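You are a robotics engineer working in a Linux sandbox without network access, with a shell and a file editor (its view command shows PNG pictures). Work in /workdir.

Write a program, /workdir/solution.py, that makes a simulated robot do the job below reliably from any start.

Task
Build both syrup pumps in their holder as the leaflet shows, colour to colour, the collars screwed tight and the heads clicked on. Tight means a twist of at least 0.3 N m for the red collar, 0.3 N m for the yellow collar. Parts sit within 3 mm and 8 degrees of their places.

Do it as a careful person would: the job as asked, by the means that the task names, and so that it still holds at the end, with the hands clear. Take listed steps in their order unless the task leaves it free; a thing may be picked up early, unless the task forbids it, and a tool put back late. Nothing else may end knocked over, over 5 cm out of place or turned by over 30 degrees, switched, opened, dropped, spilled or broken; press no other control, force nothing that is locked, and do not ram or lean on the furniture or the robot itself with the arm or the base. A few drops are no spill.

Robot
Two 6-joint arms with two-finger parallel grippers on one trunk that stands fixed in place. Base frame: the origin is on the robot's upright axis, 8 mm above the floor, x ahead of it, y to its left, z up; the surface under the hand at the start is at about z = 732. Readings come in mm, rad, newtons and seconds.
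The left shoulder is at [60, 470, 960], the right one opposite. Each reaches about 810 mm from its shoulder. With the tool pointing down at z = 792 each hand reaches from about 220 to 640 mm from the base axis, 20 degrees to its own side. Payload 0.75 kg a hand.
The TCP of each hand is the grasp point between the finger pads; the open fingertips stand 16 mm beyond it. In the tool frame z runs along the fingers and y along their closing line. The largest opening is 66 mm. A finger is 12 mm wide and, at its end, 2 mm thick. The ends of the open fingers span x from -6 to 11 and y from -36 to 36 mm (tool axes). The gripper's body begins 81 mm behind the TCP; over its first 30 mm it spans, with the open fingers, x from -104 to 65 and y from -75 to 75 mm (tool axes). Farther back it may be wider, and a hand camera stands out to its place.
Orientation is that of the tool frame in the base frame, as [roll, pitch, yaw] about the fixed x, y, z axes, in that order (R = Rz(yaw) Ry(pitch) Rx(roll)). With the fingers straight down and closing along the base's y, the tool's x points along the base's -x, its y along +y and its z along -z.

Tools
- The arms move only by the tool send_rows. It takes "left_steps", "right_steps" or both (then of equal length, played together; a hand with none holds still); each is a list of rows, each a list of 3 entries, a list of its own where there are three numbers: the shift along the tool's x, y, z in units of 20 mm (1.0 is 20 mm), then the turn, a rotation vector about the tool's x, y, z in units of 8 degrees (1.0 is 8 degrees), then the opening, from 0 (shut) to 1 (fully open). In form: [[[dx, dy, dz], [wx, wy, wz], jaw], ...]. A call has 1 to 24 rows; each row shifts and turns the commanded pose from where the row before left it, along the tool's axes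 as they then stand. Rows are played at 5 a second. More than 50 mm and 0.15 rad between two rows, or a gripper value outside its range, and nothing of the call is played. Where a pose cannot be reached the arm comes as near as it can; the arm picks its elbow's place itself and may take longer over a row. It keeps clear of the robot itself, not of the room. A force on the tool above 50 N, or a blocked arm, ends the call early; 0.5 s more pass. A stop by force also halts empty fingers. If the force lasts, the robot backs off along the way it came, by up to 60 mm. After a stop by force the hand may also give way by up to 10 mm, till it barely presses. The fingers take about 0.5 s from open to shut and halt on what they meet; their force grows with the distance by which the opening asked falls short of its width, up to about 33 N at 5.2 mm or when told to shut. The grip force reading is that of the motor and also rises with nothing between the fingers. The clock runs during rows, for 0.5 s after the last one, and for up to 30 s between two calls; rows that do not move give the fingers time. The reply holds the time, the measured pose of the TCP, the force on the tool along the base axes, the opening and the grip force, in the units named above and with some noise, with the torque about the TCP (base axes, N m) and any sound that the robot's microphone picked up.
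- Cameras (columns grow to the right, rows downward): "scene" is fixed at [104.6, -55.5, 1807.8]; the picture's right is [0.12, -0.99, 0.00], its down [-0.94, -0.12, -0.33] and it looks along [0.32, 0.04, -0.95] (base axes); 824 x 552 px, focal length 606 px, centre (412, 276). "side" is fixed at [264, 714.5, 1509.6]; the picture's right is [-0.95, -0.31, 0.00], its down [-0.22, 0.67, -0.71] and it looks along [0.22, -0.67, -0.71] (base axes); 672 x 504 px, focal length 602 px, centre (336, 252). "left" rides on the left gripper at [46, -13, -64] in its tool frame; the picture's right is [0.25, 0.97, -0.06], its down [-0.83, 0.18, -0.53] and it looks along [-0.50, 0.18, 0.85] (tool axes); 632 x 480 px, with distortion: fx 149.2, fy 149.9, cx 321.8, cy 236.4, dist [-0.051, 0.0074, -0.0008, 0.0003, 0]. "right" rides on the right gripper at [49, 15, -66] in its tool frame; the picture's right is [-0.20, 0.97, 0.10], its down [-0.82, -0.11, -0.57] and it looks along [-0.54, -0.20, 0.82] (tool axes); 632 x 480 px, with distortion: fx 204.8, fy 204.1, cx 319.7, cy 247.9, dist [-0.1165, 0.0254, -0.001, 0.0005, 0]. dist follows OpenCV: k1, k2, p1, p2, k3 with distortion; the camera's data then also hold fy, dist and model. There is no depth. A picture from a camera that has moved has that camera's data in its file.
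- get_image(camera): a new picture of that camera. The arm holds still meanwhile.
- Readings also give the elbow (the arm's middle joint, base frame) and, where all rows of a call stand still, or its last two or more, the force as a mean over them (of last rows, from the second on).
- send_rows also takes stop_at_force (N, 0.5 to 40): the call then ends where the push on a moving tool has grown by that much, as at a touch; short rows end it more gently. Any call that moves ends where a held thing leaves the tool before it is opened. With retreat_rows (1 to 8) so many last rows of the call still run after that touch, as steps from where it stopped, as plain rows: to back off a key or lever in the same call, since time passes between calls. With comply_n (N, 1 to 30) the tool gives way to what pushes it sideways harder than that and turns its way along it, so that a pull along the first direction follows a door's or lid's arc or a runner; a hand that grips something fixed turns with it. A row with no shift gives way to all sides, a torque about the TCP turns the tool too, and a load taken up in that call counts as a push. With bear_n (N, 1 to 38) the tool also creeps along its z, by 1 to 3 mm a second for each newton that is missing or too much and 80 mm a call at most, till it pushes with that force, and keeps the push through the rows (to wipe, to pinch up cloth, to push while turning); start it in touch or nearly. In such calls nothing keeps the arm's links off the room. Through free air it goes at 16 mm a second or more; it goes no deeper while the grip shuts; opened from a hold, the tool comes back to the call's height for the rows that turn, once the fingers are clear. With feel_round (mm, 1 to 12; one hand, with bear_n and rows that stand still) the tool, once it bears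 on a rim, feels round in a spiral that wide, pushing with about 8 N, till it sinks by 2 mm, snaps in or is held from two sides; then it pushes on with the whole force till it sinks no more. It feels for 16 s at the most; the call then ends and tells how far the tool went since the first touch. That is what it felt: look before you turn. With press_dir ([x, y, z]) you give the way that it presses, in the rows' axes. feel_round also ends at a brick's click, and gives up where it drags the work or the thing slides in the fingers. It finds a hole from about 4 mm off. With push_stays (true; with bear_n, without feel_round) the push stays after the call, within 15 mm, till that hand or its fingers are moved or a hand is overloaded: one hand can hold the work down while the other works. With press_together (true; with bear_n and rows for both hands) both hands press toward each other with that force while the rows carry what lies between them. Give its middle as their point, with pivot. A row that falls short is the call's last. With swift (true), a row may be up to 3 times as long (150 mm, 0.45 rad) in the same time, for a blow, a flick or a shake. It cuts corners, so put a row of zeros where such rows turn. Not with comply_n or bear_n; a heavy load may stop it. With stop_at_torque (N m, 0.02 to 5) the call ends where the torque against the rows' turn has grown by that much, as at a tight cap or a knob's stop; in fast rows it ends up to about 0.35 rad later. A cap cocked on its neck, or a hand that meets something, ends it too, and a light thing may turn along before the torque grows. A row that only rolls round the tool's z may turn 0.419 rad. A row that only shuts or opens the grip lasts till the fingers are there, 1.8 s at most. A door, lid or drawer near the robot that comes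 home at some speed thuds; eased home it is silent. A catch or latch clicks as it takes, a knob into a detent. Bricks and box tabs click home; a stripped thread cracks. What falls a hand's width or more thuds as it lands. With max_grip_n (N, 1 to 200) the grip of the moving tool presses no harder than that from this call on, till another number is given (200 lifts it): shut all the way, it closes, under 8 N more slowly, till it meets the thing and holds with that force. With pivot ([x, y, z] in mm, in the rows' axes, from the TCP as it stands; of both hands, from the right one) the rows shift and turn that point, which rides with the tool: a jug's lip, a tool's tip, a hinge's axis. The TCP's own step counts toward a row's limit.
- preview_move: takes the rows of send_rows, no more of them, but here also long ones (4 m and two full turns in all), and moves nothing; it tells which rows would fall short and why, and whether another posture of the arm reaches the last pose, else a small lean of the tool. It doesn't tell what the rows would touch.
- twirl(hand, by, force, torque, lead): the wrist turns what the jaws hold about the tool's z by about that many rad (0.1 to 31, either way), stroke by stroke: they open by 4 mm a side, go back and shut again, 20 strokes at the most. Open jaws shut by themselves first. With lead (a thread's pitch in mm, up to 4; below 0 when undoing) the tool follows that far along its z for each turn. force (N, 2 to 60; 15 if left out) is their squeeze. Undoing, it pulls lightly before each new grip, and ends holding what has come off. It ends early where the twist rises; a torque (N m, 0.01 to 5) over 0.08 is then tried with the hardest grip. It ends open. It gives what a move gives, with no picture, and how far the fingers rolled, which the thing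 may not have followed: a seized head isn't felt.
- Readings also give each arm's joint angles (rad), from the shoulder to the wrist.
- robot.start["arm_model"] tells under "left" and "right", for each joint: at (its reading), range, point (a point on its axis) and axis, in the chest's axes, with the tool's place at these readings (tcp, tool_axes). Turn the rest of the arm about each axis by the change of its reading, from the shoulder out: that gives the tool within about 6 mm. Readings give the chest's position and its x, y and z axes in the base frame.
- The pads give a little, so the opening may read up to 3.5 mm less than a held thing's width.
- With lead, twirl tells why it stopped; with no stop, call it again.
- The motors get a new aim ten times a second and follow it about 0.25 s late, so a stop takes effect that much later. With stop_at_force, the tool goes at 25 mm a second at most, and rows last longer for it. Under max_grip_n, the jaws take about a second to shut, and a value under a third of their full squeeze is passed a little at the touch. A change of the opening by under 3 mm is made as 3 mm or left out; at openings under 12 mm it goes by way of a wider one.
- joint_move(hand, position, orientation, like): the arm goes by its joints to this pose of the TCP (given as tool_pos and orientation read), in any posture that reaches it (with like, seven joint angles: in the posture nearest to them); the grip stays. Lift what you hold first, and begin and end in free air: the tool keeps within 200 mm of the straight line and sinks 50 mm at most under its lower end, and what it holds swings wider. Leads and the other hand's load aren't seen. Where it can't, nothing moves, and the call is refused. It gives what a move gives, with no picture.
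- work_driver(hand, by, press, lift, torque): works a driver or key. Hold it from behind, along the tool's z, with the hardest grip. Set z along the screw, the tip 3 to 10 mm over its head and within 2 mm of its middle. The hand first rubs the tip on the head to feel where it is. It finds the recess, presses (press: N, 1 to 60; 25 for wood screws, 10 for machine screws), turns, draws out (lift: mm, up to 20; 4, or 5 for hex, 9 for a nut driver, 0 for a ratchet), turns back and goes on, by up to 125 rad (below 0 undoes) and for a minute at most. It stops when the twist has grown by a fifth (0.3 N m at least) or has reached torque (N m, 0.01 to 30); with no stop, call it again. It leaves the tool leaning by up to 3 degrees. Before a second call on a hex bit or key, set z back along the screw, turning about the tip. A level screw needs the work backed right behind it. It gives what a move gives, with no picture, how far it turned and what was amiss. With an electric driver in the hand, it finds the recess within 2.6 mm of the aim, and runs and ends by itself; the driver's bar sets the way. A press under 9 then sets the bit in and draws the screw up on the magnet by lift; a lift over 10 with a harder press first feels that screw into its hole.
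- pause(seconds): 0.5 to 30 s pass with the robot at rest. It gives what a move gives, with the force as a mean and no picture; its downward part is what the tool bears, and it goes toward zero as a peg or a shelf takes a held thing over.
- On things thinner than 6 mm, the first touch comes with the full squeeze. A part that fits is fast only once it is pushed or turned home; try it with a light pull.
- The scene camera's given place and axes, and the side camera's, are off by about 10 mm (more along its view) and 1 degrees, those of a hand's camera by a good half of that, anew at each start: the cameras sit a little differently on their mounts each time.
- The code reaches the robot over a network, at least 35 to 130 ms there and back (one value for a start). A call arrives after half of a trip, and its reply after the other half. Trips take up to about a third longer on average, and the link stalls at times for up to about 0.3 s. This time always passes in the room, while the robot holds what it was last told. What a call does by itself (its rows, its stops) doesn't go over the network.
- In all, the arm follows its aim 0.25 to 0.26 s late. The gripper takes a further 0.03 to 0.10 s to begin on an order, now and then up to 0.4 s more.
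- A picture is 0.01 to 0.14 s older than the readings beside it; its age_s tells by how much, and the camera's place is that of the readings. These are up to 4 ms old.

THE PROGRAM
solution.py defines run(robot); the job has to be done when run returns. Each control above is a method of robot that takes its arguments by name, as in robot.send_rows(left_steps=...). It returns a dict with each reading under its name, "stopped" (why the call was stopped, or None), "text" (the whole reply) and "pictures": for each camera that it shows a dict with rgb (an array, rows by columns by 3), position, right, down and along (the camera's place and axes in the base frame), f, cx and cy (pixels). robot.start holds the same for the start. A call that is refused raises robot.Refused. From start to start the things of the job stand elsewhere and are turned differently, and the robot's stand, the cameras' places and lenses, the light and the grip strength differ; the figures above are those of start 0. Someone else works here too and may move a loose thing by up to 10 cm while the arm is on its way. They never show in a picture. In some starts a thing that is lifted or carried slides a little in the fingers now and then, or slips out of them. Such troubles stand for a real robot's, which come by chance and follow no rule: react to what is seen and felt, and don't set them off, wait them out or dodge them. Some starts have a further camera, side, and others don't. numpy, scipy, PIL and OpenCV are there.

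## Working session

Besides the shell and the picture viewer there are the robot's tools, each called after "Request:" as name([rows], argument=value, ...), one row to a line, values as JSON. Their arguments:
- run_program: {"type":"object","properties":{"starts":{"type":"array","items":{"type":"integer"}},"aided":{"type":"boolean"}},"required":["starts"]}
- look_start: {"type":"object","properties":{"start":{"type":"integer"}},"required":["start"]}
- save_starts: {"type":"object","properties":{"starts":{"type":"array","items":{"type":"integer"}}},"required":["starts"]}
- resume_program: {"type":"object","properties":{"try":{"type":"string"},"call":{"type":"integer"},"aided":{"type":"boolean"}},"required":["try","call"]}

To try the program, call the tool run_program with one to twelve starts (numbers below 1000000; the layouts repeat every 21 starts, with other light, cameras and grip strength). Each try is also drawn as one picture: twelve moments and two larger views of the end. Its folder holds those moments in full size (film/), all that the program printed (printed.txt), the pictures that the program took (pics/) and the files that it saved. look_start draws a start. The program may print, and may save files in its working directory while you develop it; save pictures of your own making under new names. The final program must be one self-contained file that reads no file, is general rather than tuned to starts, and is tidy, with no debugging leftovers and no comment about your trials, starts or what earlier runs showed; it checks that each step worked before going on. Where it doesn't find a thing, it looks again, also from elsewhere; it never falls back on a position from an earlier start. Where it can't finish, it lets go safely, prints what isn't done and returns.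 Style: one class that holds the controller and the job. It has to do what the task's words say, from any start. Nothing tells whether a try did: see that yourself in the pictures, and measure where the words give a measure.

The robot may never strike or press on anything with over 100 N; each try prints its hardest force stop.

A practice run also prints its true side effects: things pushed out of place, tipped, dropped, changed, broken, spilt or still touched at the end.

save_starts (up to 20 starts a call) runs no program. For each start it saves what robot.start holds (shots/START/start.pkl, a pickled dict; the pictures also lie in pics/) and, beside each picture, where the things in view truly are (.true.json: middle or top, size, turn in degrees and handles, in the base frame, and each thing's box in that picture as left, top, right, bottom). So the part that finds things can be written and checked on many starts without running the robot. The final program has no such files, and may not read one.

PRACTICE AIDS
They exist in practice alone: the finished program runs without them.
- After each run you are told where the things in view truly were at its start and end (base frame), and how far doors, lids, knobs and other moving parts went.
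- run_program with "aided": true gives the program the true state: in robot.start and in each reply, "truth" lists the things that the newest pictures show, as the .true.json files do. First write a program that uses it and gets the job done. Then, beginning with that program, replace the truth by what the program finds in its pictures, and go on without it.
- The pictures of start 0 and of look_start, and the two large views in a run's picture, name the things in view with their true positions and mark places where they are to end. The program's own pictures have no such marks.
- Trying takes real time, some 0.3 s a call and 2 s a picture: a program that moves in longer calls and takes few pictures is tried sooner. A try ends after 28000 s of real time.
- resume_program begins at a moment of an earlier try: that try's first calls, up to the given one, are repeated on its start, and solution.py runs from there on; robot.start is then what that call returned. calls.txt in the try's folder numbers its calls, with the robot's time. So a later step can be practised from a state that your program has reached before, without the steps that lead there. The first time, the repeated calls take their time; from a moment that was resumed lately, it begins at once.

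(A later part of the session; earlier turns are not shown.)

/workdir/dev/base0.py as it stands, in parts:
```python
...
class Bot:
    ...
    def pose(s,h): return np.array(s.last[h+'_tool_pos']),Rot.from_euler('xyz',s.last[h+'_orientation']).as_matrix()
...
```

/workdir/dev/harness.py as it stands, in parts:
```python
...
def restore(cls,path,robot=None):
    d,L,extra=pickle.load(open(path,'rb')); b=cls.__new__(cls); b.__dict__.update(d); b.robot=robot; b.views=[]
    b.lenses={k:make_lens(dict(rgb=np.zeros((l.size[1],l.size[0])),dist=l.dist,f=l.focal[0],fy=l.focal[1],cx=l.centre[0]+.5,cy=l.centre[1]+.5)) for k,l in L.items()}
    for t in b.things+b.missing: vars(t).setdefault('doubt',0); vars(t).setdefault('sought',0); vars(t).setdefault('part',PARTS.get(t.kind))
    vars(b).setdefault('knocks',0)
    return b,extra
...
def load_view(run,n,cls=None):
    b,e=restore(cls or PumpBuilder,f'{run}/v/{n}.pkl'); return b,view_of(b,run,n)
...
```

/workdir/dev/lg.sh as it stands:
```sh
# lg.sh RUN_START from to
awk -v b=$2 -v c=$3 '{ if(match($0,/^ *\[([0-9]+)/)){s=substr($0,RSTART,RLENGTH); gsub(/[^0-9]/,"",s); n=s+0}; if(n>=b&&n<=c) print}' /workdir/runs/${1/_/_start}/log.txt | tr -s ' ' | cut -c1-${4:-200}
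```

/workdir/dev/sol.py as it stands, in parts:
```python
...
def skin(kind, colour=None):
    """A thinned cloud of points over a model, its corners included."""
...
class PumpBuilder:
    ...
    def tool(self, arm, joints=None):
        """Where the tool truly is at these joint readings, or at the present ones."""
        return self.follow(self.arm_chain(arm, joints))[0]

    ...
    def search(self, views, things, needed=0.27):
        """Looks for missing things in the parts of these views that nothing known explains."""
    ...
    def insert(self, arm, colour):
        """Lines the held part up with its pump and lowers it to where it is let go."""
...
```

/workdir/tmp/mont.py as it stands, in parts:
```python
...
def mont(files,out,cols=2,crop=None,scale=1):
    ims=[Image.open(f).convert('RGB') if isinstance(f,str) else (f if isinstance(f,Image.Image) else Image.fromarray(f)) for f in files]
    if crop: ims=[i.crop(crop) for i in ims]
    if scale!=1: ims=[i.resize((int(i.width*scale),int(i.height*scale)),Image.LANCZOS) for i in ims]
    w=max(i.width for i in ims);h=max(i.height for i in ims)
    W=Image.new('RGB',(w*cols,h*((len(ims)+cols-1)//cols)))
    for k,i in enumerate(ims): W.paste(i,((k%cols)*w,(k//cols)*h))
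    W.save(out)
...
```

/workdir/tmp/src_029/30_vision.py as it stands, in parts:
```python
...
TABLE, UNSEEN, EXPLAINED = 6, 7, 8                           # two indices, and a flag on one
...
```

Request:
run_program(starts=[26,32,33,37,38,39], aided=true)

```text
start 26: the program ran to its end; ended at 1250 s after 852 calls; force stops 0; side effects: none; picture: runs/031_start26/film.png
truly, at the start (base frame, mm): strawberry bottle middle [389.0, 389.0, 782.0], turned 128.0 degrees; pump barrel middle [727.0, 142.0, 784.0], turned 68.0 degrees; pump spring middle [565.0, 469.0, 749.0], turned 34.0 degrees; pump plunger middle [607.0, 460.0, 760.0], turned 144.0 degrees; mango bottle middle [524.0, -207.0, 782.0], turned -4.0 degrees; pump barrel middle [651.0, -77.0, 784.0], turned -3.0 degrees; valve ball middle [712.0, -169.0, 760.0], turned -108.0 degrees; pump spring middle [540.0, -422.0, 749.0], turned -109.0 degrees; pump plunger middle [437.0, 95.0, 760.0], turned -142.0 degrees; red collar middle [376.0, -23.0, 748.0], turned 113.0 degrees; red pump head middle [474.0, 216.0, 745.0], turned 144.0 degrees; yellow collar middle [305.0, -330.0, 748.0], turned 11.0 degrees; yellow pump head middle [451.0, -87.0, 745.0], turned -153.0 degrees
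truly, at the end (base frame, mm): strawberry bottle middle [565.0, 87.0, 786.0], turned 176.0 degrees; pump barrel middle [565.0, 88.0, 797.0], turned 10.0 degrees; pump spring middle [565.0, 88.0, 814.0], turned 46.0 degrees; pump plunger middle [565.0, 87.0, 856.0], turned 144.0 degrees; mango bottle middle [558.0, -16.0, 786.0], turned 85.0 degrees; pump barrel middle [557.0, -16.0, 797.0], turned -4.0 degrees; valve ball middle [557.0, -16.0, 788.0], turned -107.0 degrees; pump spring middle [556.0, -16.0, 814.0], turned 177.0 degrees; pump plunger middle [558.0, -16.0, 857.0], turned -174.0 degrees; red collar middle [565.0, 87.0, 837.0], turned 70.0 degrees; red pump head middle [551.0, 88.0, 884.0], turned -93.0 degrees; yellow collar middle [558.0, -16.0, 838.0], turned 150.0 degrees; yellow pump head middle [544.0, -15.0, 884.0], turned -93.0 degrees

start 32: the program ran to its end; ended at 50 s after 22 calls; force stops 0; side effects: none; picture: runs/031_start32/film.png
truly, at the start (base frame, mm): strawberry bottle middle [423.0, 358.0, 782.0], turned -36.0 degrees; pump barrel middle [362.0, 490.0, 784.0], turned 44.0 degrees; valve ball middle [519.0, 459.0, 761.0], turned -108.0 degrees; pump spring middle [588.0, 119.0, 751.0], turned -109.0 degrees; pump plunger middle [588.0, 390.0, 762.0], turned 169.0 degrees; mango bottle middle [417.0, 140.0, 782.0], turned -115.0 degrees; pump barrel middle [436.0, 200.0, 784.0], turned 82.0 degrees; valve ball middle [524.0, -15.0, 761.0], turned -80.0 degrees; pump spring middle [508.0, 65.0, 751.0], turned 149.0 degrees; pump plunger middle [374.0, -122.0, 762.0], turned 38.0 degrees; red collar middle [626.0, -11.0, 750.0], turned -133.0 degrees; red pump head middle [312.0, 287.0, 747.0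], turned 44.0 degrees; yellow collar middle [406.0, -188.0, 750.0], turned 132.0 degrees; yellow pump head middle [398.0, 262.0, 747.0], turned 20.0 degrees; drying rack middle [537.0, -98.0, 753.0], turned -80.0 degrees
truly, at the end (base frame, mm): strawberry bottle middle [423.0, 358.0, 782.0], turned -36.0 degrees; pump barrel middle [362.0, 490.0, 784.0], turned 44.0 degrees; valve ball middle [519.0, 459.0, 761.0], turned -108.0 degrees; pump spring middle [588.0, 119.0, 751.0], turned -109.0 degrees; pump plunger middle [588.0, 390.0, 762.0], turned 169.0 degrees; mango bottle middle [417.0, 140.0, 782.0], turned -115.0 degrees; pump barrel middle [436.0, 200.0, 784.0], turned 82.0 degrees; valve ball middle [524.0, -15.0, 761.0], turned -80.0 degrees; pump spring middle [508.0, 65.0, 751.0], turned 149.0 degrees; pump plunger middle [374.0, -122.0, 762.0], turned 38.0 degrees; red collar middle [626.0, -11.0, 750.0], turned -133.0 degrees; red pump head middle [312.0, 287.0, 747.0], turned 44.0 degrees; yellow collar middle [406.0, -188.0, 750.0], turned 132.0 degrees; yellow pump head middle [398.0, 262.0, 747.0], turned 20.0 degrees; drying rack middle [546.0, 538.0, 753.0], turned -108.0 degrees

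start 33: the program ran to its end; ended at 1176 s after 851 calls; force stops 0; side effects: none; picture: runs/031_start33/film.png
truly, at the start (base frame, mm): strawberry bottle middle [379.0, 85.0, 776.0], turned -31.0 degrees; pump barrel middle [271.0, 273.0, 778.0], turned -151.0 degrees; valve ball middle [498.0, 233.0, 756.0], turned -111.0 degrees; pump spring middle [666.0, 156.0, 746.0], turned 175.0 degrees; pump plunger middle [509.0, 488.0, 757.0], turned -39.0 degrees; mango bottle middle [358.0, -145.0, 776.0], turned -41.0 degrees; pump barrel middle [627.0, -83.0, 778.0], turned 148.0 degrees; valve ball middle [645.0, -163.0, 756.0], turned -88.0 degrees; pump spring middle [269.0, -223.0, 746.0], turned -54.0 degrees; pump plunger middle [453.0, -241.0, 757.0], turned -8.0 degrees; red collar middle [361.0, 232.0, 745.0], turned -13.0 degrees; red pump head middle [392.0, 346.0, 743.0], turned -143.0 degrees; yellow collar middle [525.0, -99.0, 745.0], turned -4.0 degrees; yellow pump head middle [516.0, -210.0, 743.0], turned -99.0 degrees; drying rack middle [528.0, 307.0, 748.0], turned -111.0 degrees
truly, at the end (base frame, mm): strawberry bottle middle [515.0, 100.0, 780.0], turned 0.0 degrees; pump barrel middle [515.0, 100.0, 790.0], turned 150.0 degrees; valve ball middle [515.0, 100.0, 782.0], turned -110.0 degrees; pump spring middle [515.0, 101.0, 805.0], turned 150.0 degrees; pump plunger middle [516.0, 100.0, 843.0], turned -72.0 degrees; mango bottle middle [514.0, 6.0, 780.0], turned -1.0 degrees; pump barrel middle [515.0, 6.0, 790.0], turned 166.0 degrees; valve ball middle [515.0, 6.0, 782.0], turned -54.0 degrees; pump spring middle [515.0, 6.0, 805.0], turned 131.0 degrees; pump plunger middle [515.0, 6.0, 843.0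], turned 71.0 degrees; red collar middle [515.0, 100.0, 826.0], turned -129.0 degrees; red pump head middle [503.0, 100.0, 868.0], turned -91.0 degrees; yellow collar middle [514.0, 6.0, 826.0], turned -77.0 degrees; yellow pump head middle [502.0, 6.0, 868.0], turned -90.0 degrees; drying rack middle [527.0, 308.0, 748.0], turned -112.0 degrees

start 37: the program ran to its end; ended at 1200 s after 878 calls; force stops 0; side effects: none; picture: runs/031_start37/film.png
truly, at the start (base frame, mm): strawberry bottle middle [361.0, 137.0, 777.0], turned -38.0 degrees; pump barrel middle [434.0, 81.0, 779.0], turned 8.0 degrees; valve ball middle [499.0, 246.0, 756.0], turned -105.0 degrees; pump spring middle [595.0, 316.0, 746.0], turned -9.0 degrees; pump plunger middle [373.0, 310.0, 757.0], turned 83.0 degrees; mango bottle middle [464.0, -157.0, 777.0], turned 121.0 degrees; pump barrel middle [529.0, -51.0, 782.0], turned 157.0 degrees; valve ball middle [551.0, -113.0, 756.0], turned -82.0 degrees; pump spring middle [601.0, 21.0, 746.0], turned -153.0 degrees; pump plunger middle [580.0, -363.0, 757.0], turned 20.0 degrees; red collar middle [376.0, 470.0, 745.0], turned 35.0 degrees; red pump head middle [401.0, -24.0, 742.0], turned -174.0 degrees; yellow collar middle [326.0, -200.0, 745.0], turned -115.0 degrees; yellow pump head middle [293.0, -113.0, 742.0], turned 57.0 degrees; drying rack middle [520.0, 324.0, 748.0], turned -105.0 degrees; drying rack middle [561.0, -194.0, 748.0], turned -82.0 degrees
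truly, at the end (base frame, mm): strawberry bottle middle [518.0, 83.0, 781.0], turned 1.0 degrees; pump barrel middle [520.0, -12.0, 790.0], turned -9.0 degrees; pump spring middle [517.0, 83.0, 805.0], turned -15.0 degrees; pump plunger middle [518.0, 83.0, 845.0], turned 171.0 degrees; mango bottle middle [519.0, -12.0, 781.0], turned 90.0 degrees; pump barrel middle [518.0, 83.0, 790.0], turned -159.0 degrees; valve ball middle [520.0, -12.0, 782.0], turned -76.0 degrees; pump spring middle [520.0, -11.0, 805.0], turned -153.0 degrees; pump plunger middle [520.0, -12.0, 845.0], turned 11.0 degrees; red collar middle [518.0, 83.0, 827.0], turned 96.0 degrees; red pump head middle [505.0, 83.0, 870.0], turned -89.0 degrees; yellow collar middle [519.0, -12.0, 827.0], turned 120.0 degrees; yellow pump head middle [507.0, -12.0, 870.0], turned -89.0 degrees; drying rack middle [519.0, 324.0, 748.0], turned -105.0 degrees

start 38: the program ran to its end; ended at 1072 s after 738 calls; force stops 0; side effects: none; picture: runs/031_start38/film.png
truly, at the start (base frame, mm): strawberry bottle middle [573.0, 482.0, 776.0], turned -42.0 degrees; pump barrel middle [380.0, 208.0, 778.0], turned -40.0 degrees; valve ball middle [613.0, 220.0, 755.0], turned -97.0 degrees; pump spring middle [467.0, 417.0, 745.0], turned -127.0 degrees; pump plunger middle [357.0, 405.0, 756.0], turned 44.0 degrees; mango bottle middle [680.0, -233.0, 776.0], turned 118.0 degrees; pump barrel middle [440.0, -93.0, 778.0], turned 66.0 degrees; valve ball middle [534.0, -131.0, 755.0], turned -89.0 degrees; pump spring middle [489.0, -413.0, 745.0], turned 44.0 degrees; pump plunger middle [474.0, -367.0, 756.0], turned -69.0 degrees; red collar middle [352.0, 18.0, 744.0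], turned 26.0 degrees; red pump head middle [596.0, -14.0, 741.0], turned 78.0 degrees; yellow collar middle [424.0, -202.0, 744.0], turned 78.0 degrees; yellow pump head middle [354.0, -107.0, 741.0], turned -57.0 degrees; drying rack middle [623.0, 302.0, 747.0], turned -97.0 degrees; drying rack middle [536.0, -213.0, 747.0], turned -89.0 degrees
truly, at the end (base frame, mm): strawberry bottle middle [502.0, 117.0, 780.0], turned -93.0 degrees; pump barrel middle [502.0, 117.0, 790.0], turned -33.0 degrees; valve ball middle [502.0, 117.0, 782.0], turned -82.0 degrees; pump spring middle [502.0, 116.0, 805.0], turned -170.0 degrees; pump plunger middle [502.0, 117.0, 845.0], turned -19.0 degrees; mango bottle middle [499.0, 21.0, 780.0], turned 178.0 degrees; pump barrel middle [500.0, 21.0, 790.0], turned 60.0 degrees; pump spring middle [500.0, 21.0, 805.0], turned -6.0 degrees; pump plunger middle [499.0, 21.0, 845.0], turned -110.0 degrees; red collar middle [502.0, 117.0, 827.0], turned 134.0 degrees; red pump head middle [489.0, 117.0, 871.0], turned -92.0 degrees; yellow collar middle [499.0, 21.0, 827.0], turned 87.0 degrees; yellow pump head middle [486.0, 21.0, 871.0], turned -91.0 degrees

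start 39: the program ran to its end; ended at 2930 s after 1151 calls; force stops 2, the hardest at 58 N; side effects: none; picture: runs/031_start39/film.png
truly, at the start (base frame, mm): strawberry bottle middle [308.0, 445.0, 785.0], turned 122.0 degrees; pump barrel middle [272.0, 198.0, 787.0], turned -174.0 degrees; valve ball middle [565.0, 238.0, 762.0], turned -65.0 degrees; pump spring middle [622.0, 294.0, 751.0], turned 83.0 degrees; pump plunger middle [416.0, 305.0, 763.0], turned 79.0 degrees; mango bottle middle [709.0, -188.0, 785.0], turned -92.0 degrees; pump barrel middle [488.0, -322.0, 787.0], turned -164.0 degrees; valve ball middle [549.0, -148.0, 762.0], turned -71.0 degrees; pump spring middle [478.0, -18.0, 751.0], turned 4.0 degrees; pump plunger middle [404.0, -96.0, 763.0], turned 74.0 degrees; red collar middle [606.0, -16.0, 750.0], turned 31.0 degrees; red pump head middle [465.0, 101.0, 747.0], turned -159.0 degrees; yellow collar middle [613.0, -82.0, 750.0], turned -175.0 degrees; yellow pump head middle [256.0, 261.0, 747.0], turned -1.0 degrees; drying rack middle [527.0, 319.0, 754.0], turned -65.0 degrees; drying rack middle [579.0, -233.0, 754.0], turned -71.0 degrees
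truly, at the end (base frame, mm): strawberry bottle middle [529.0, 87.0, 789.0], turned 96.0 degrees; pump barrel middle [528.0, 87.0, 800.0], turned 156.0 degrees; pump spring middle [528.0, 87.0, 817.0], turned 68.0 degrees; pump plunger middle [416.0, 305.0, 763.0], turned 79.0 degrees; mango bottle middle [539.0, -18.0, 789.0], turned -83.0 degrees; pump barrel middle [539.0, -18.0, 800.0], turned 151.0 degrees; valve ball middle [539.0, -18.0, 791.0], turned -87.0 degrees; pump spring middle [478.0, -18.0, 751.0], turned 4.0 degrees; pump plunger middle [404.0, -96.0, 763.0], turned 74.0 degrees; red collar middle [670.0, 61.0, 750.0], turned -161.0 degrees; red pump head middle [465.0, 101.0, 747.0], turned -159.0 degrees; yellow collar middle [613.0, -82.0, 750.0], turned -177.0 degrees; yellow pump head middle [256.0, 261.0, 747.0], turned -1.0 degrees; drying rack middle [526.0, 319.0, 754.0], turned -65.0 degrees
```

```bash
cd /workdir; python dev/summ.py 031 14 | grep -v "spring MISSING" | cut -c1-190
```

```text
===== 031_start26 [849 1238s] END cpu 108 MB 471
-- [175 310s] ball red 1
   [185 328s] look1 0.00 [0.0, 0.0, 0.0] ball at [728.1 254. 40.2] ax [ 0.9 -0.1] ERR [-3.2 2. 1.2] moved 0.0 0.0
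   [200 345s] find 0.00 ball MISSING
-- [236 388s] spring red 1
   [264 431s] look2 0.00 [0.0, 0.0, 0.0] spring at [567. 87.8 106.2] ax [-0.2 0.3] ERR [-3. 0.1 0.1] moved 0.0 0.0
-- [549 824s] collar yellow 1
   [552 833s] look1 0.25 [0.25, 0.25, 0.26] collar at [ 304.8 -328. 0.3] ax [0.1 0.1] ERR [ 0.2 -2. 0.8] moved 0.4 0.2
   [554 836s] look1 0.29 [0.29, 0.29, 0.29] collar at [ 304.6 -327.8 0.3] ax [0.1 0.1] ERR [ 0.3 -2.3 0.8] moved 0.3 0.0
   [559 842s] look1 0.28 [0.28, 0.28, 0.28] collar at [ 304. -328.8 24.1] ax [0.2 0.5] ERR [ 1. -2.3 1. ] moved 0.3 0.2
-- [798 1175s] head yellow 1
   [849 1238s] Both pumps are built.
===== 031_start32  END cpu 7 MB 339
    Stopped: the right arm finds no free way. Not done: red bottle, yellow bottle, red barrel, yellow barrel, red ball, yellow ball, red spring, yellow spring, red plunger, yellow plunger, r
===== 031_start33 [848 1164s] END cpu 100 MB 421
-- [289 416s] spring yellow 1
   [330 472s] yellow spring: the spring did not go in; trying again
-- [782 1060s] head yellow 1
   [785 1069s] look1 0.00 [0.0, 0.0, 0.0] head at [ 519.7 -239.6 0.1] ax [-0.1 0. ] yaw -11 ERR [-17.7 -26.7 2.3] tyaw -94.0 moved 0.0 0.0
   [785 1069s] yellow head: the head is not where it was seen; trying again
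-- [786 1071s] head yellow 2
   [786 1071s] !! look_for head [ 520. -240. 0.]
   [848 1164s] Both pumps are built.
===== 031_start37 [875 1188s] END cpu 121 MB 427
-- [151 273s] barrel red 1
   [178 313s] lower 36.7/2N 27.9/2N 17.7/1N 9.1/2N 9.1/15N 9.1/13N 9.0/12N 8.7/12N xy [ 0.5 -0.8]
   [180 313s] red barrel: the barrel did not go in; trying again
-- [792 1101s] head yellow 1
   [844 1164s] yellow head: the head did not click; trying again
-- [846 1167s] head yellow 2
   [875 1188s] Both pumps are built.
===== 031_start38 [735 1059s] END cpu 103 MB 457
-- [691 1009s] head yellow 1
   [735 1059s] Both pumps are built.
===== 031_start39 [1151 2930s] END cpu 583 MB 671
   [39 88s] find 0.37 head at [249.9 269.3 0.1] ax [ 0. -0.] yaw 89 ERR [6.4 5.3 2.3] tyaw -1.0
-- [39 88s] bottle red 1
   [44 127s]  [64] STOP stopped in row 1 (right hand): the force on the tool passed its limit at 50 N (the readings are from after the stop); the commanded pose is now the measured one
   [44 127s] red bottle: stopped in row 1 (right hand): the force on the tool passed its limit at 50 N (the readings are from after the stop); the commanded pose is now the measured one; try
   [44 127s]  [67] STOP stopped in row 15 (right hand): the arm was blocked (hand on something outside); the commanded pose is now the measured one
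-- [68 156s] bottle red 2
   [100 194s] red bottle: the fingers missed the collar; trying again
-- [103 199s] bottle red 3
   [103 199s] !! look_for collar [593. -34. 3.]
-- [319 509s] spring red 1
   [352 554s] red spring: the spring fell beside its barrel; trying again
   ... 51
   [1151 2930s] find 0.34 spring at [560.7 12.3 9. ] ax [ 9.5 -79.4] ERR [-85.3 -15. 8.2]
   [1151 2930s] red spring: no hand can take the spring as it lies; trying again
   [1151 2930s] Stopped: too many setbacks. Not done: red spring, yellow spring, red plunger, yellow plunger, red collar, yellow collar, red head, yellow head
```

```bash
cd /workdir && export OPENBLAS_NUM_THREADS=1; bash dev/lg.sh 031_39 39 135 170 | grep -v " find 0.[4-9]"; sed -n 44,68p runs/031_start39/calls.txt | tr '\n' ';' | cut -c1-700; bash dev/lg.sh 031_39 340 375 170;  bash dev/lg.sh 031_33 322 331 200; bash dev/lg.sh 031_37 812 846 250; bash dev/lg.sh 031_37 855 875 250; bash dev/lg.sh 031_26 255 270 200
```

```text
[39 88s] find 1.00 leaflet at [675.7 110.3 1. ] ax [0.1 0. ] ERR [ 4.6 7.6 -1.9]
[39 88s] find 0.37 head at [249.9 269.3 0.1] ax [ 0. -0.] yaw 89 ERR [6.4 5.3 2.3] tyaw -1.0
[39 88s] scale 1.051 red
[39 88s] CHECKPOINT bottle red 1
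[39 88s] plan collar red -24.1 right tilt 40 [360. 0. 0. 0. 0. 0.] 0.5s
[42 124s] look1 0.86 [0.86] collar at [598.5 -22.5 -0.3] ax [-0.1 0. ] ERR [7.5 6.4 1.7] moved 0.1 0.1
[44 127s] look1 0.80 [0.8] collar at [598.6 -22.4 -0.3] ax [-0.1 0. ] ERR [7.4 6.4 1.6] moved 0.1 0.1
 [64] STOP stopped in row 1 (right hand): the force on the tool passed its limit at 50 N (the readings are from after the stop); the commanded pose is now the measured on
red bottle: stopped in row 1 (right hand): the force on the tool passed its limit at 50 N (the readings are from after the stop); the commanded pose is now the measured o
 [67] STOP stopped in row 15 (right hand): the arm was blocked (hand on something outside); the commanded pose is now the measured one
[68 156s] CHECKPOINT bottle red 2
[68 156s] plan collar red -27.7 right tilt 35 [360. 0. 0. 0. 0. 0.] 0.3s
[71 167s] look1 0.88 [0.88] collar at [598.4 -22.6 -0.2] ax [-0.1 0. ] ERR [7.6 6.6 1.6] moved 0.3 0.0
[73 170s] look1 0.89 [0.89] collar at [598.4 -22.6 -0.3] ax [-0.1 0. ] ERR [7.6 6.6 1.6] moved 0.1 0.1
[99 193s] settle [4.1 1.5 7.4] -> [ 2.6 -0.3 3.5] 24
[100 194s] grip 0.0 25.8
red bottle: the fingers missed the collar; trying again
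[103 199s] CHECKPOINT bottle red 3
[103 199s] !! look_for collar [593. -34. 3.]
[120 244s] plan bottle red -1.4 left tilt 15 None 0.1s
[122 251s] look1 0.75 [0.75] bottle at [302.9 438.8 0.2] ax [ 0. -0.3] yaw 32 ERR [5.1 6.5 1.5] tyaw 122.0 moved 0.4 0.8
[124 253s] look1 0.76 [0.76] bottle at [302.9 438.8 0.2] ax [-0.1 -0.2] yaw 32 ERR [5.2 6.5 1.5] tyaw 122.0 moved 0.1 0.2
[126 256s] settle [ 0.4 -0.3 1.2] -> [ 0.4 -0.3 1.2] 0
[127 257s] grip 32.8 33.1
[129 258s] look1 0.79 [0.79] bottle at [302.7 437.8 25.1] ax [-0.3 0.1] yaw 32 ERR [5.6 7.1 1.6] tyaw 122.0 moved 0.6 0.3
[134 270s] look2 0.65 [0.65] bottle at [526. 80.4 59.8] ax [-0.2 0.1] yaw 9 ERR [7.2 7.6 1.8] tyaw 100.0 moved 0.5 3.3
44 126.9 s get_image;45 128.8 s send_rows;46 130.0 s send_rows;47 130.9 s send_rows;48 131.7 s send_rows;49 132.8 s send_rows;50 133.6 s send_rows;51 134.4 s send_rows;52 135.2 s send_rows;53 136.2 s send_rows;54 137.0 s send_rows;55 137.8 s send_rows;56 138.6 s send_rows;57 139.4 s send_rows;58 140.2 s send_rows;59 141.1 s send_rows;60 141.9 s send_rows;61 142.7 s send_rows;62 143.7 s send_rows;63 144.5 s send_rows;64 145.6 s send_rows;65 146.4 s joint_move;66 151.9 s send_rows;67 155.3 s send_rows;68 156.1 s joint_move;
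[342 546s] settle [ 0.1 -0.2 3.3] -> [-0.2 0.5 0.7] 3
[345 550s] lower 12.2/3N 6.0/1N -0.8/1N xy [-0.6 1.4]
[347 550s] look2 0.47 [0.47, 0.47, 0.47] spring at [521.5 80.9 105.2] ax [-0.2 -0. ] ERR [6.5 6.2 1.6] moved 0.1 0.1
[352 554s] find 0.59 spring at [476. 112.8 4.8] ax [85.4 4.5] ERR [ 36.6 -27. 77.1]
red spring: the spring fell beside its barrel; trying again
[353 558s] CHECKPOINT spring red 2
[353 558s] plan spring red -inf left tilt 91 None 0.5s
[353 558s] plan spring red -31.3 left tilt 42 [352.25 146.58 8.62 -0.82 1.41 0.82] 0.6s
[356 569s] look1 0.64 [0.64, 0.67] spring at [477.3 113.9 6.4] ax [85.1 4.7] ERR [ 35.3 -28.2 75.4] moved 2.3 0.6
[358 571s] look1 0.54 [0.54, 0.54, 0.6] spring at [477.3 113.8 6.3] ax [85. 4.7] ERR [ 35.3 -28.1 75.4] moved 0.2 0.8
 [360] STOP stopped in row 3 (left hand): the force on the tool passed its limit at 58 N (the readings are from after the stop); the commanded pose is now the measured on
red spring: stopped in row 3 (left hand): the force on the tool passed its limit at 58 N (the readings are from after the stop); the commanded pose is now the measured on
[362 578s] CHECKPOINT spring red 3
[362 578s] plan spring red -inf left tilt 92 None 0.6s
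[362 578s] plan spring red -inf left tilt 92 [360. 0. 0. 0. 0. 0.] 0.7s
red spring: no hand can take the spring as it lies; trying again
[363 582s] CHECKPOINT spring red 4
[363 582s] !! look_for spring [477. 114. 6.]
[324 468s] settle [-2.6 -1.6 -4.9] -> [-0.3 0.6 -0.3] 13
[328 472s] lower 10.7/1N 10.0/3N 4.8/6N -3.1/-0N xy [-1.5 -1.7]
[330 472s] look2 0.46 [0.34, 0.46, 0.48] spring at [505.7 -24.1 92.6] ax [-1. -2.] ERR [ 5.5 27.6 5.5] moved 2.3 1.6
yellow spring: the spring did not go in; trying again
[813 1139s] look2 0.55 [0.55, 0.54, 0.54] head at [515.1 -21.8 143.6] ax [-0.3 0. ] yaw 1 ERR [ 3.3 8.9 -0.6] tyaw -89.0 moved 0.0 0.3
[819 1144s] settle [-0.5 -0. 1.7] -> [-0.2 0.2 -1. ] 6
[824 1149s] lower 5.7/2N 5.6/2N 4.1/10N 4.0/12N 4.1/11N xy [ 1.4 -1.2]
[826 1149s] look2 0.55 [0.55, 0.55, 0.54] head at [518. -22. 137.5] ax [-1.6 -1.5] yaw 1 ERR [ 2.6 9.4 -0.2] tyaw -89.0 moved 0.1 0.2
[844 1164s] press -0.2/10N -0.2/14N -0.4/15N -0.5/17N -0.5/18N -0.5/21N -0.5/24N -0.5/25N -0.5/27N -0.5/28N -0.6/26N -0.5/30N -0.7/32N -0.8/34N -0.6/34N -0.6/40N -0.7/41N -0.7/42N
yellow head: the head did not click; trying again
[846 1167s] CHECKPOINT head yellow 2
[858 1176s] settle [0.2 0.9 3.2] -> [ 0.2 -0.7 -1.2] 4
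[863 1181s] lower 3.9/-0N 4.0/2N 1.9/4N 3.9/-4N -0.4/8N xy [0.6 0.7]
[865 1181s] look2 0.57 [0.57, 0.54, 0.52] head at [516.8 -20. 132.8] ax [-1. -1.] yaw 1 ERR [ 2.7 8.3 -0.6] tyaw -89.0 moved 0.1 0.4
 [868] heard: snap
[868 1184s] press -1.2/4N -1.3/8N -5.3/7N
[871 1185s] look2 0.57 [0.57, 0.55, 0.56] head at [516.7 -20.5 127.6] ax [-0.6 -0.8] yaw 0 ERR [ 2.8 8.7 -0.5] tyaw -89.0 moved 0.1 0.2
[875 1188s] look2 0.63 [0.63, 0.64, 0.63] head at [515.8 -20.6 127.9] ax [-0.5 -0.9] yaw 1 ERR [ 3.7 9. -0.8] tyaw -89.0 moved 1.0 0.5
Both pumps are built.
END cpu 121 MB 427
[258 426s] look2 0.73 [0.73] spring at [566. 87.9 120.7] ax [-0.2 0.6] ERR [-2.9 -0.1 0.6] moved 0.1 0.3
[260 428s] settle [-0.8 -1.1 0.9] -> [ 0. -0.5 0.3] 2
[262 431s] lower 7.5/2N 0.8/3N xy [-0. -0.5]
[264 431s] look2 0.00 [0.0, 0.0, 0.0] spring at [567. 87.8 106.2] ax [-0.2 0.3] ERR [-3. 0.1 0.1] moved 0.0 0.0
[269 434s] find 0.00 spring MISSING
```

```bash
cd /workdir && export OPENBLAS_NUM_THREADS=1; python dev/show.py 0 031_39:collar:44 031_39:spring:350,351,352; cat > tmp/r1.py <<'E'
import sys; sys.path.insert(0,'/workdir/dev')
from resurvey import *
run='/workdir/runs/031_start32'; ns=sorted(int(f[:-4]) for f in os.listdir(run+'/v') if f.endswith('pkl')); print(ns, open(run+'/calls.txt').read().split('\n')[-8:])
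for n in ns[:2]+ns[-1:]:
    b,_=restore(PumpBuilder,f'{run}/v/{n}.pkl'); print(n,[b.tool(a)[:3,3].round() for a in b.arms.values()],b.scale,[(t.kind,t.pose[:3,3].round()) for t in b.things])
E
python tmp/r1.py
```

```text
44 right coll0.83/0.92/350 coll0.87/0.96/943
350 scene spri0.73/0.36/56
351 left spri0.88/0.84/161
352 right 
[5, 7, 9, 11, 13, 15, 17, 19, 21] ['16 38.3 s send_rows', '17 38.4 s get_image', '18 42.0 s send_rows', '19 42.0 s get_image', '20 45.7 s send_rows', '21 45.7 s get_image', '22 49.6 s send_rows', '']
5 [array([271., 499., 300.]), array([ 273., -499.,  300.])] 1.0 []
7 [array([497., 301., 241.]), array([ 272., -499.,  304.])] 0.9814821866737556 [('holder', array([510., 224.,   0.])), ('rack', array([546., 549.,  -0.])), ('rack', array([540., -88.,  -0.])), ('bottle', array([424., 369.,  -0.])), ('bottle', array([418., 151.,  -0.])), ('collar', array([629.,  -0.,   0.])), ('collar', array([ 408., -179.,    0.])), ('head', array([304., 306.,  -0.])), ('head', array([394., 285.,   0.]))]
21 [array([335., 151., 231.]), array([ 272., -499.,  304.])] 0.9814821866737556 [('holder', array([510., 224.,   0.])), ('rack', array([546., 549.,  -0.])), ('rack', array([540., -88.,  -0.])), ('bottle', array([424., 369.,  -0.])), ('bottle', array([418., 151.,  -0.])), ('collar', array([629.,  -0.,   0.])), ('collar', array([ 408., -179.,    0.])), ('head', array([304., 306.,  -0.])), ('head', array([394., 285.,   0.]))]
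```

View /workdir/tmp/a.png

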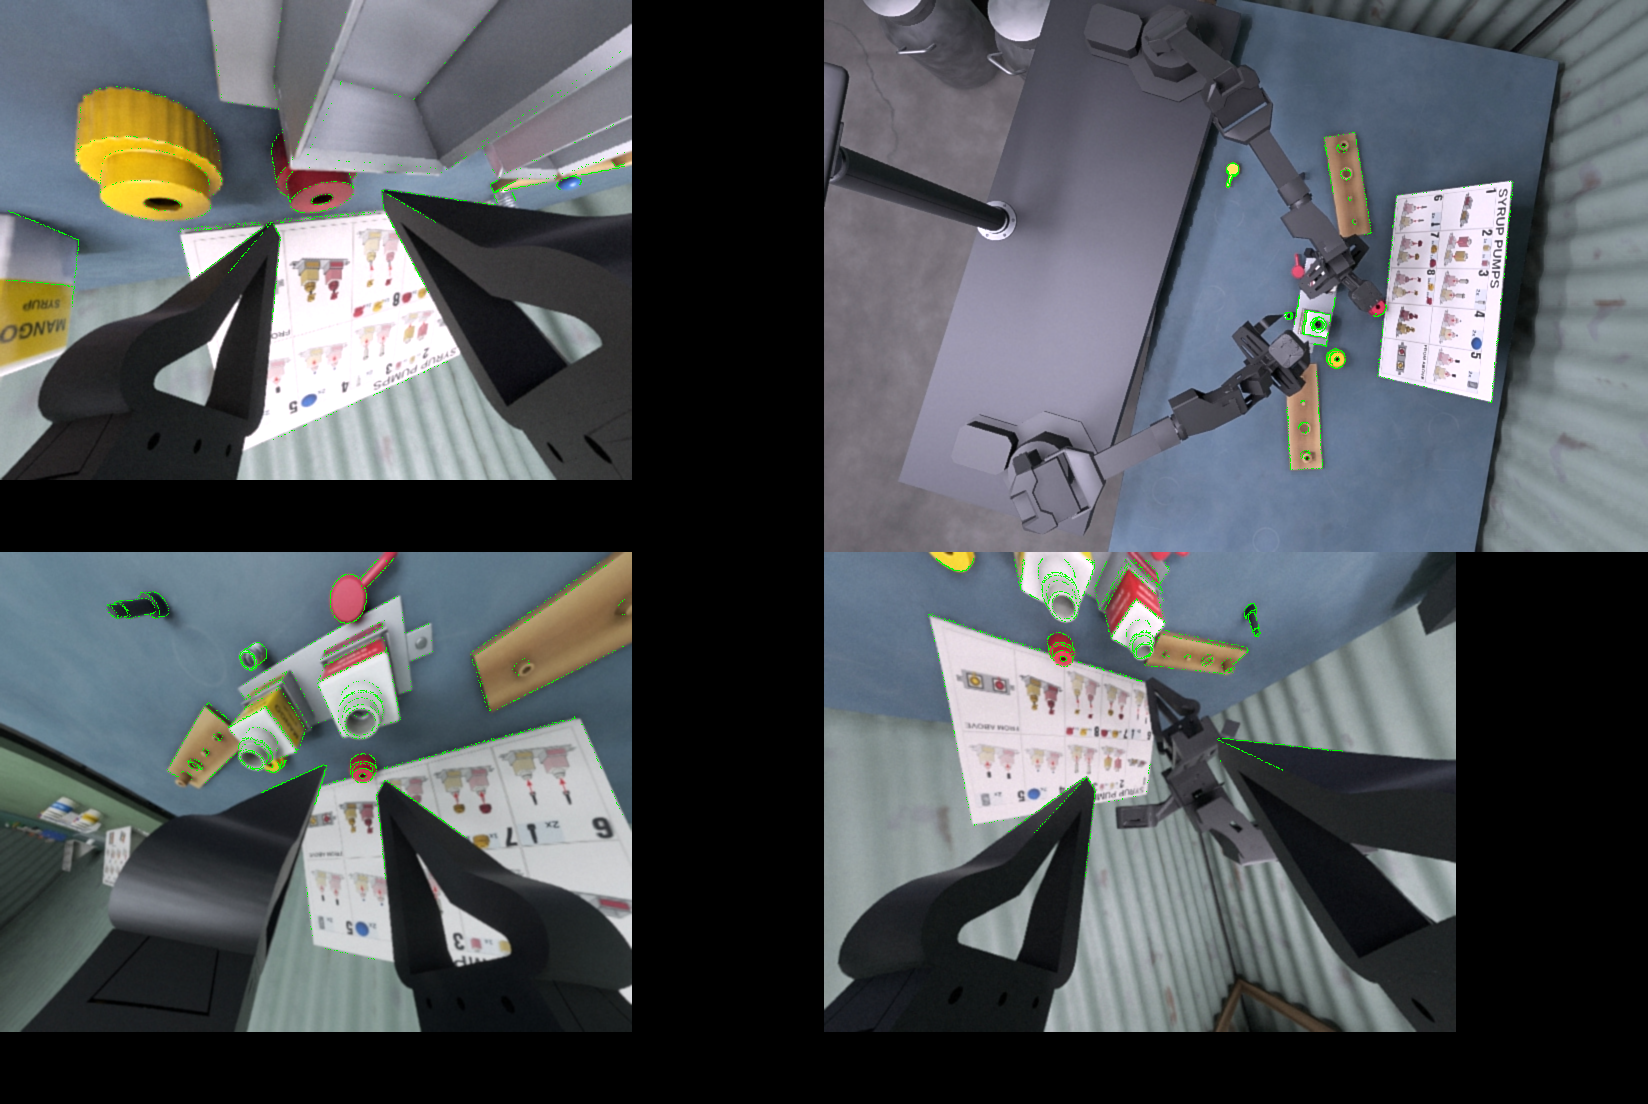

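```bash
cd /workdir && export OPENBLAS_NUM_THREADS=1; cat > tmp/r1.py <<'E'
import sys; sys.path.insert(0,'/workdir/dev')
from resurvey import *
run='/workdir/runs/031_start39'
for f in ('v/42','v/44','ck_68','v/73'):
    b,_=restore(PumpBuilder,f'{run}/{f}.pkl'); a=b.arms['right']; print(f,a.joints.round(2),a.aim.round(2),b.tool(a)[:3,3].round())
print([(k,len(skin(k,s))) for k,s in (('finger',1),('knuckle',1),('palm',None),('camera',None),('forearm',None))])
b,v=load_view(run,351); b.search([v],[]); pal=np.uint8([(0,0,255),(255,0,0),(255,255,0),(160,110,50),(0,0,0),(255,255,255),(90,120,140),(0,0,0)])
im=np.where((v.hues>=EXPLAINED)[...,None],pal[v.hues%EXPLAINED]//3+np.uint8([0,70,0]),pal[v.hues%EXPLAINED])
sc=cv2.imread('/workdir/runs/031_start32/v/5.jpg')[...,::-1]
mont([cv2.resize(im[:300,120:520],None,fx=1.6,fy=1.6,interpolation=0),cv2.resize(sc,(716,480))],'/workdir/tmp/a.png',2)
E
python tmp/r1.py; grep -n "def classify" -B6 -A22 src/30_vision.py
```

```text
v/42 [0.68 1.03 0.85 0.05 0.57 0.05] [0.68 1.03 0.85 0.05 0.57 0.05] [592. -29.  82.]
v/44 [0.68 1.09 0.84 0.04 0.52 0.06] [0.68 1.09 0.85 0.05 0.52 0.05] [593. -27.  52.]
ck_68 [ 0.81  1.01  1.18 -1.99  0.09 -1.87] [ 0.81  1.01  1.18 -1.98  0.09 -1.88] [534.  26.  50.]
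v/73 [ 0.72  1.13  0.7  -0.14  0.72  0.36] [ 0.72  1.13  0.7  -0.14  0.72  0.36] [588. -29.  54.]
[('finger', 59), ('knuckle', 147), ('palm', 88), ('camera', 116), ('forearm', 83)]
75-    blueness = few[:, 2] / few[:, 0]
76-    table = np.median(few[blueness >= np.percentile(blueness, 85) - 0.08], 0)
77-    gain = 95 / table.mean()
78-    return cv2.GaussianBlur(cv2.transform(rgb * F32(gain), OPPONENT), (0, 0), 0.6), table * gain
79-
80-
81:def classify(image, table):
82-    """The index in HUES of each pixel, judged against the table's colour."""
83-    rgb = np.maximum(cv2.transform(image, inverse(OPPONENT * table)), 0)
84-    red, green, blue = cv2.split(np.log(rgb + 0.1))
85-    warm, pink, light = red - blue, red - green, (red + green + blue) / 3
86-    return np.argmax([warm < -0.17, (pink > 0.35) & (pink > 0.65 * warm),
87-                      (warm > 0.5) & (pink < 0.33 * warm), warm > 0.5,
88-                      light < np.where(warm > 0.04, -0.4, -0.7), warm > 0.12, warm <= 0.12],
89-                     0).astype(np.uint8)
90-
91-
92-def tint(image):
93-    """A picture with its shading played down: bright steel stands out only by its greyness."""
94-    light = image[..., :1] + 15
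95-    return np.dstack([35 * np.log(light), 330 * image[..., 1:] / light])
96-
97-
98-def gradients(image):
99-    return np.dstack([cv2.Sobel(image, -1, 1, 0, scale=1 / 8),
100-                      cv2.Sobel(image, -1, 0, 1, scale=1 / 8)])
101-
102-
103-def cast_hull(solid, eye, rays, up):
```

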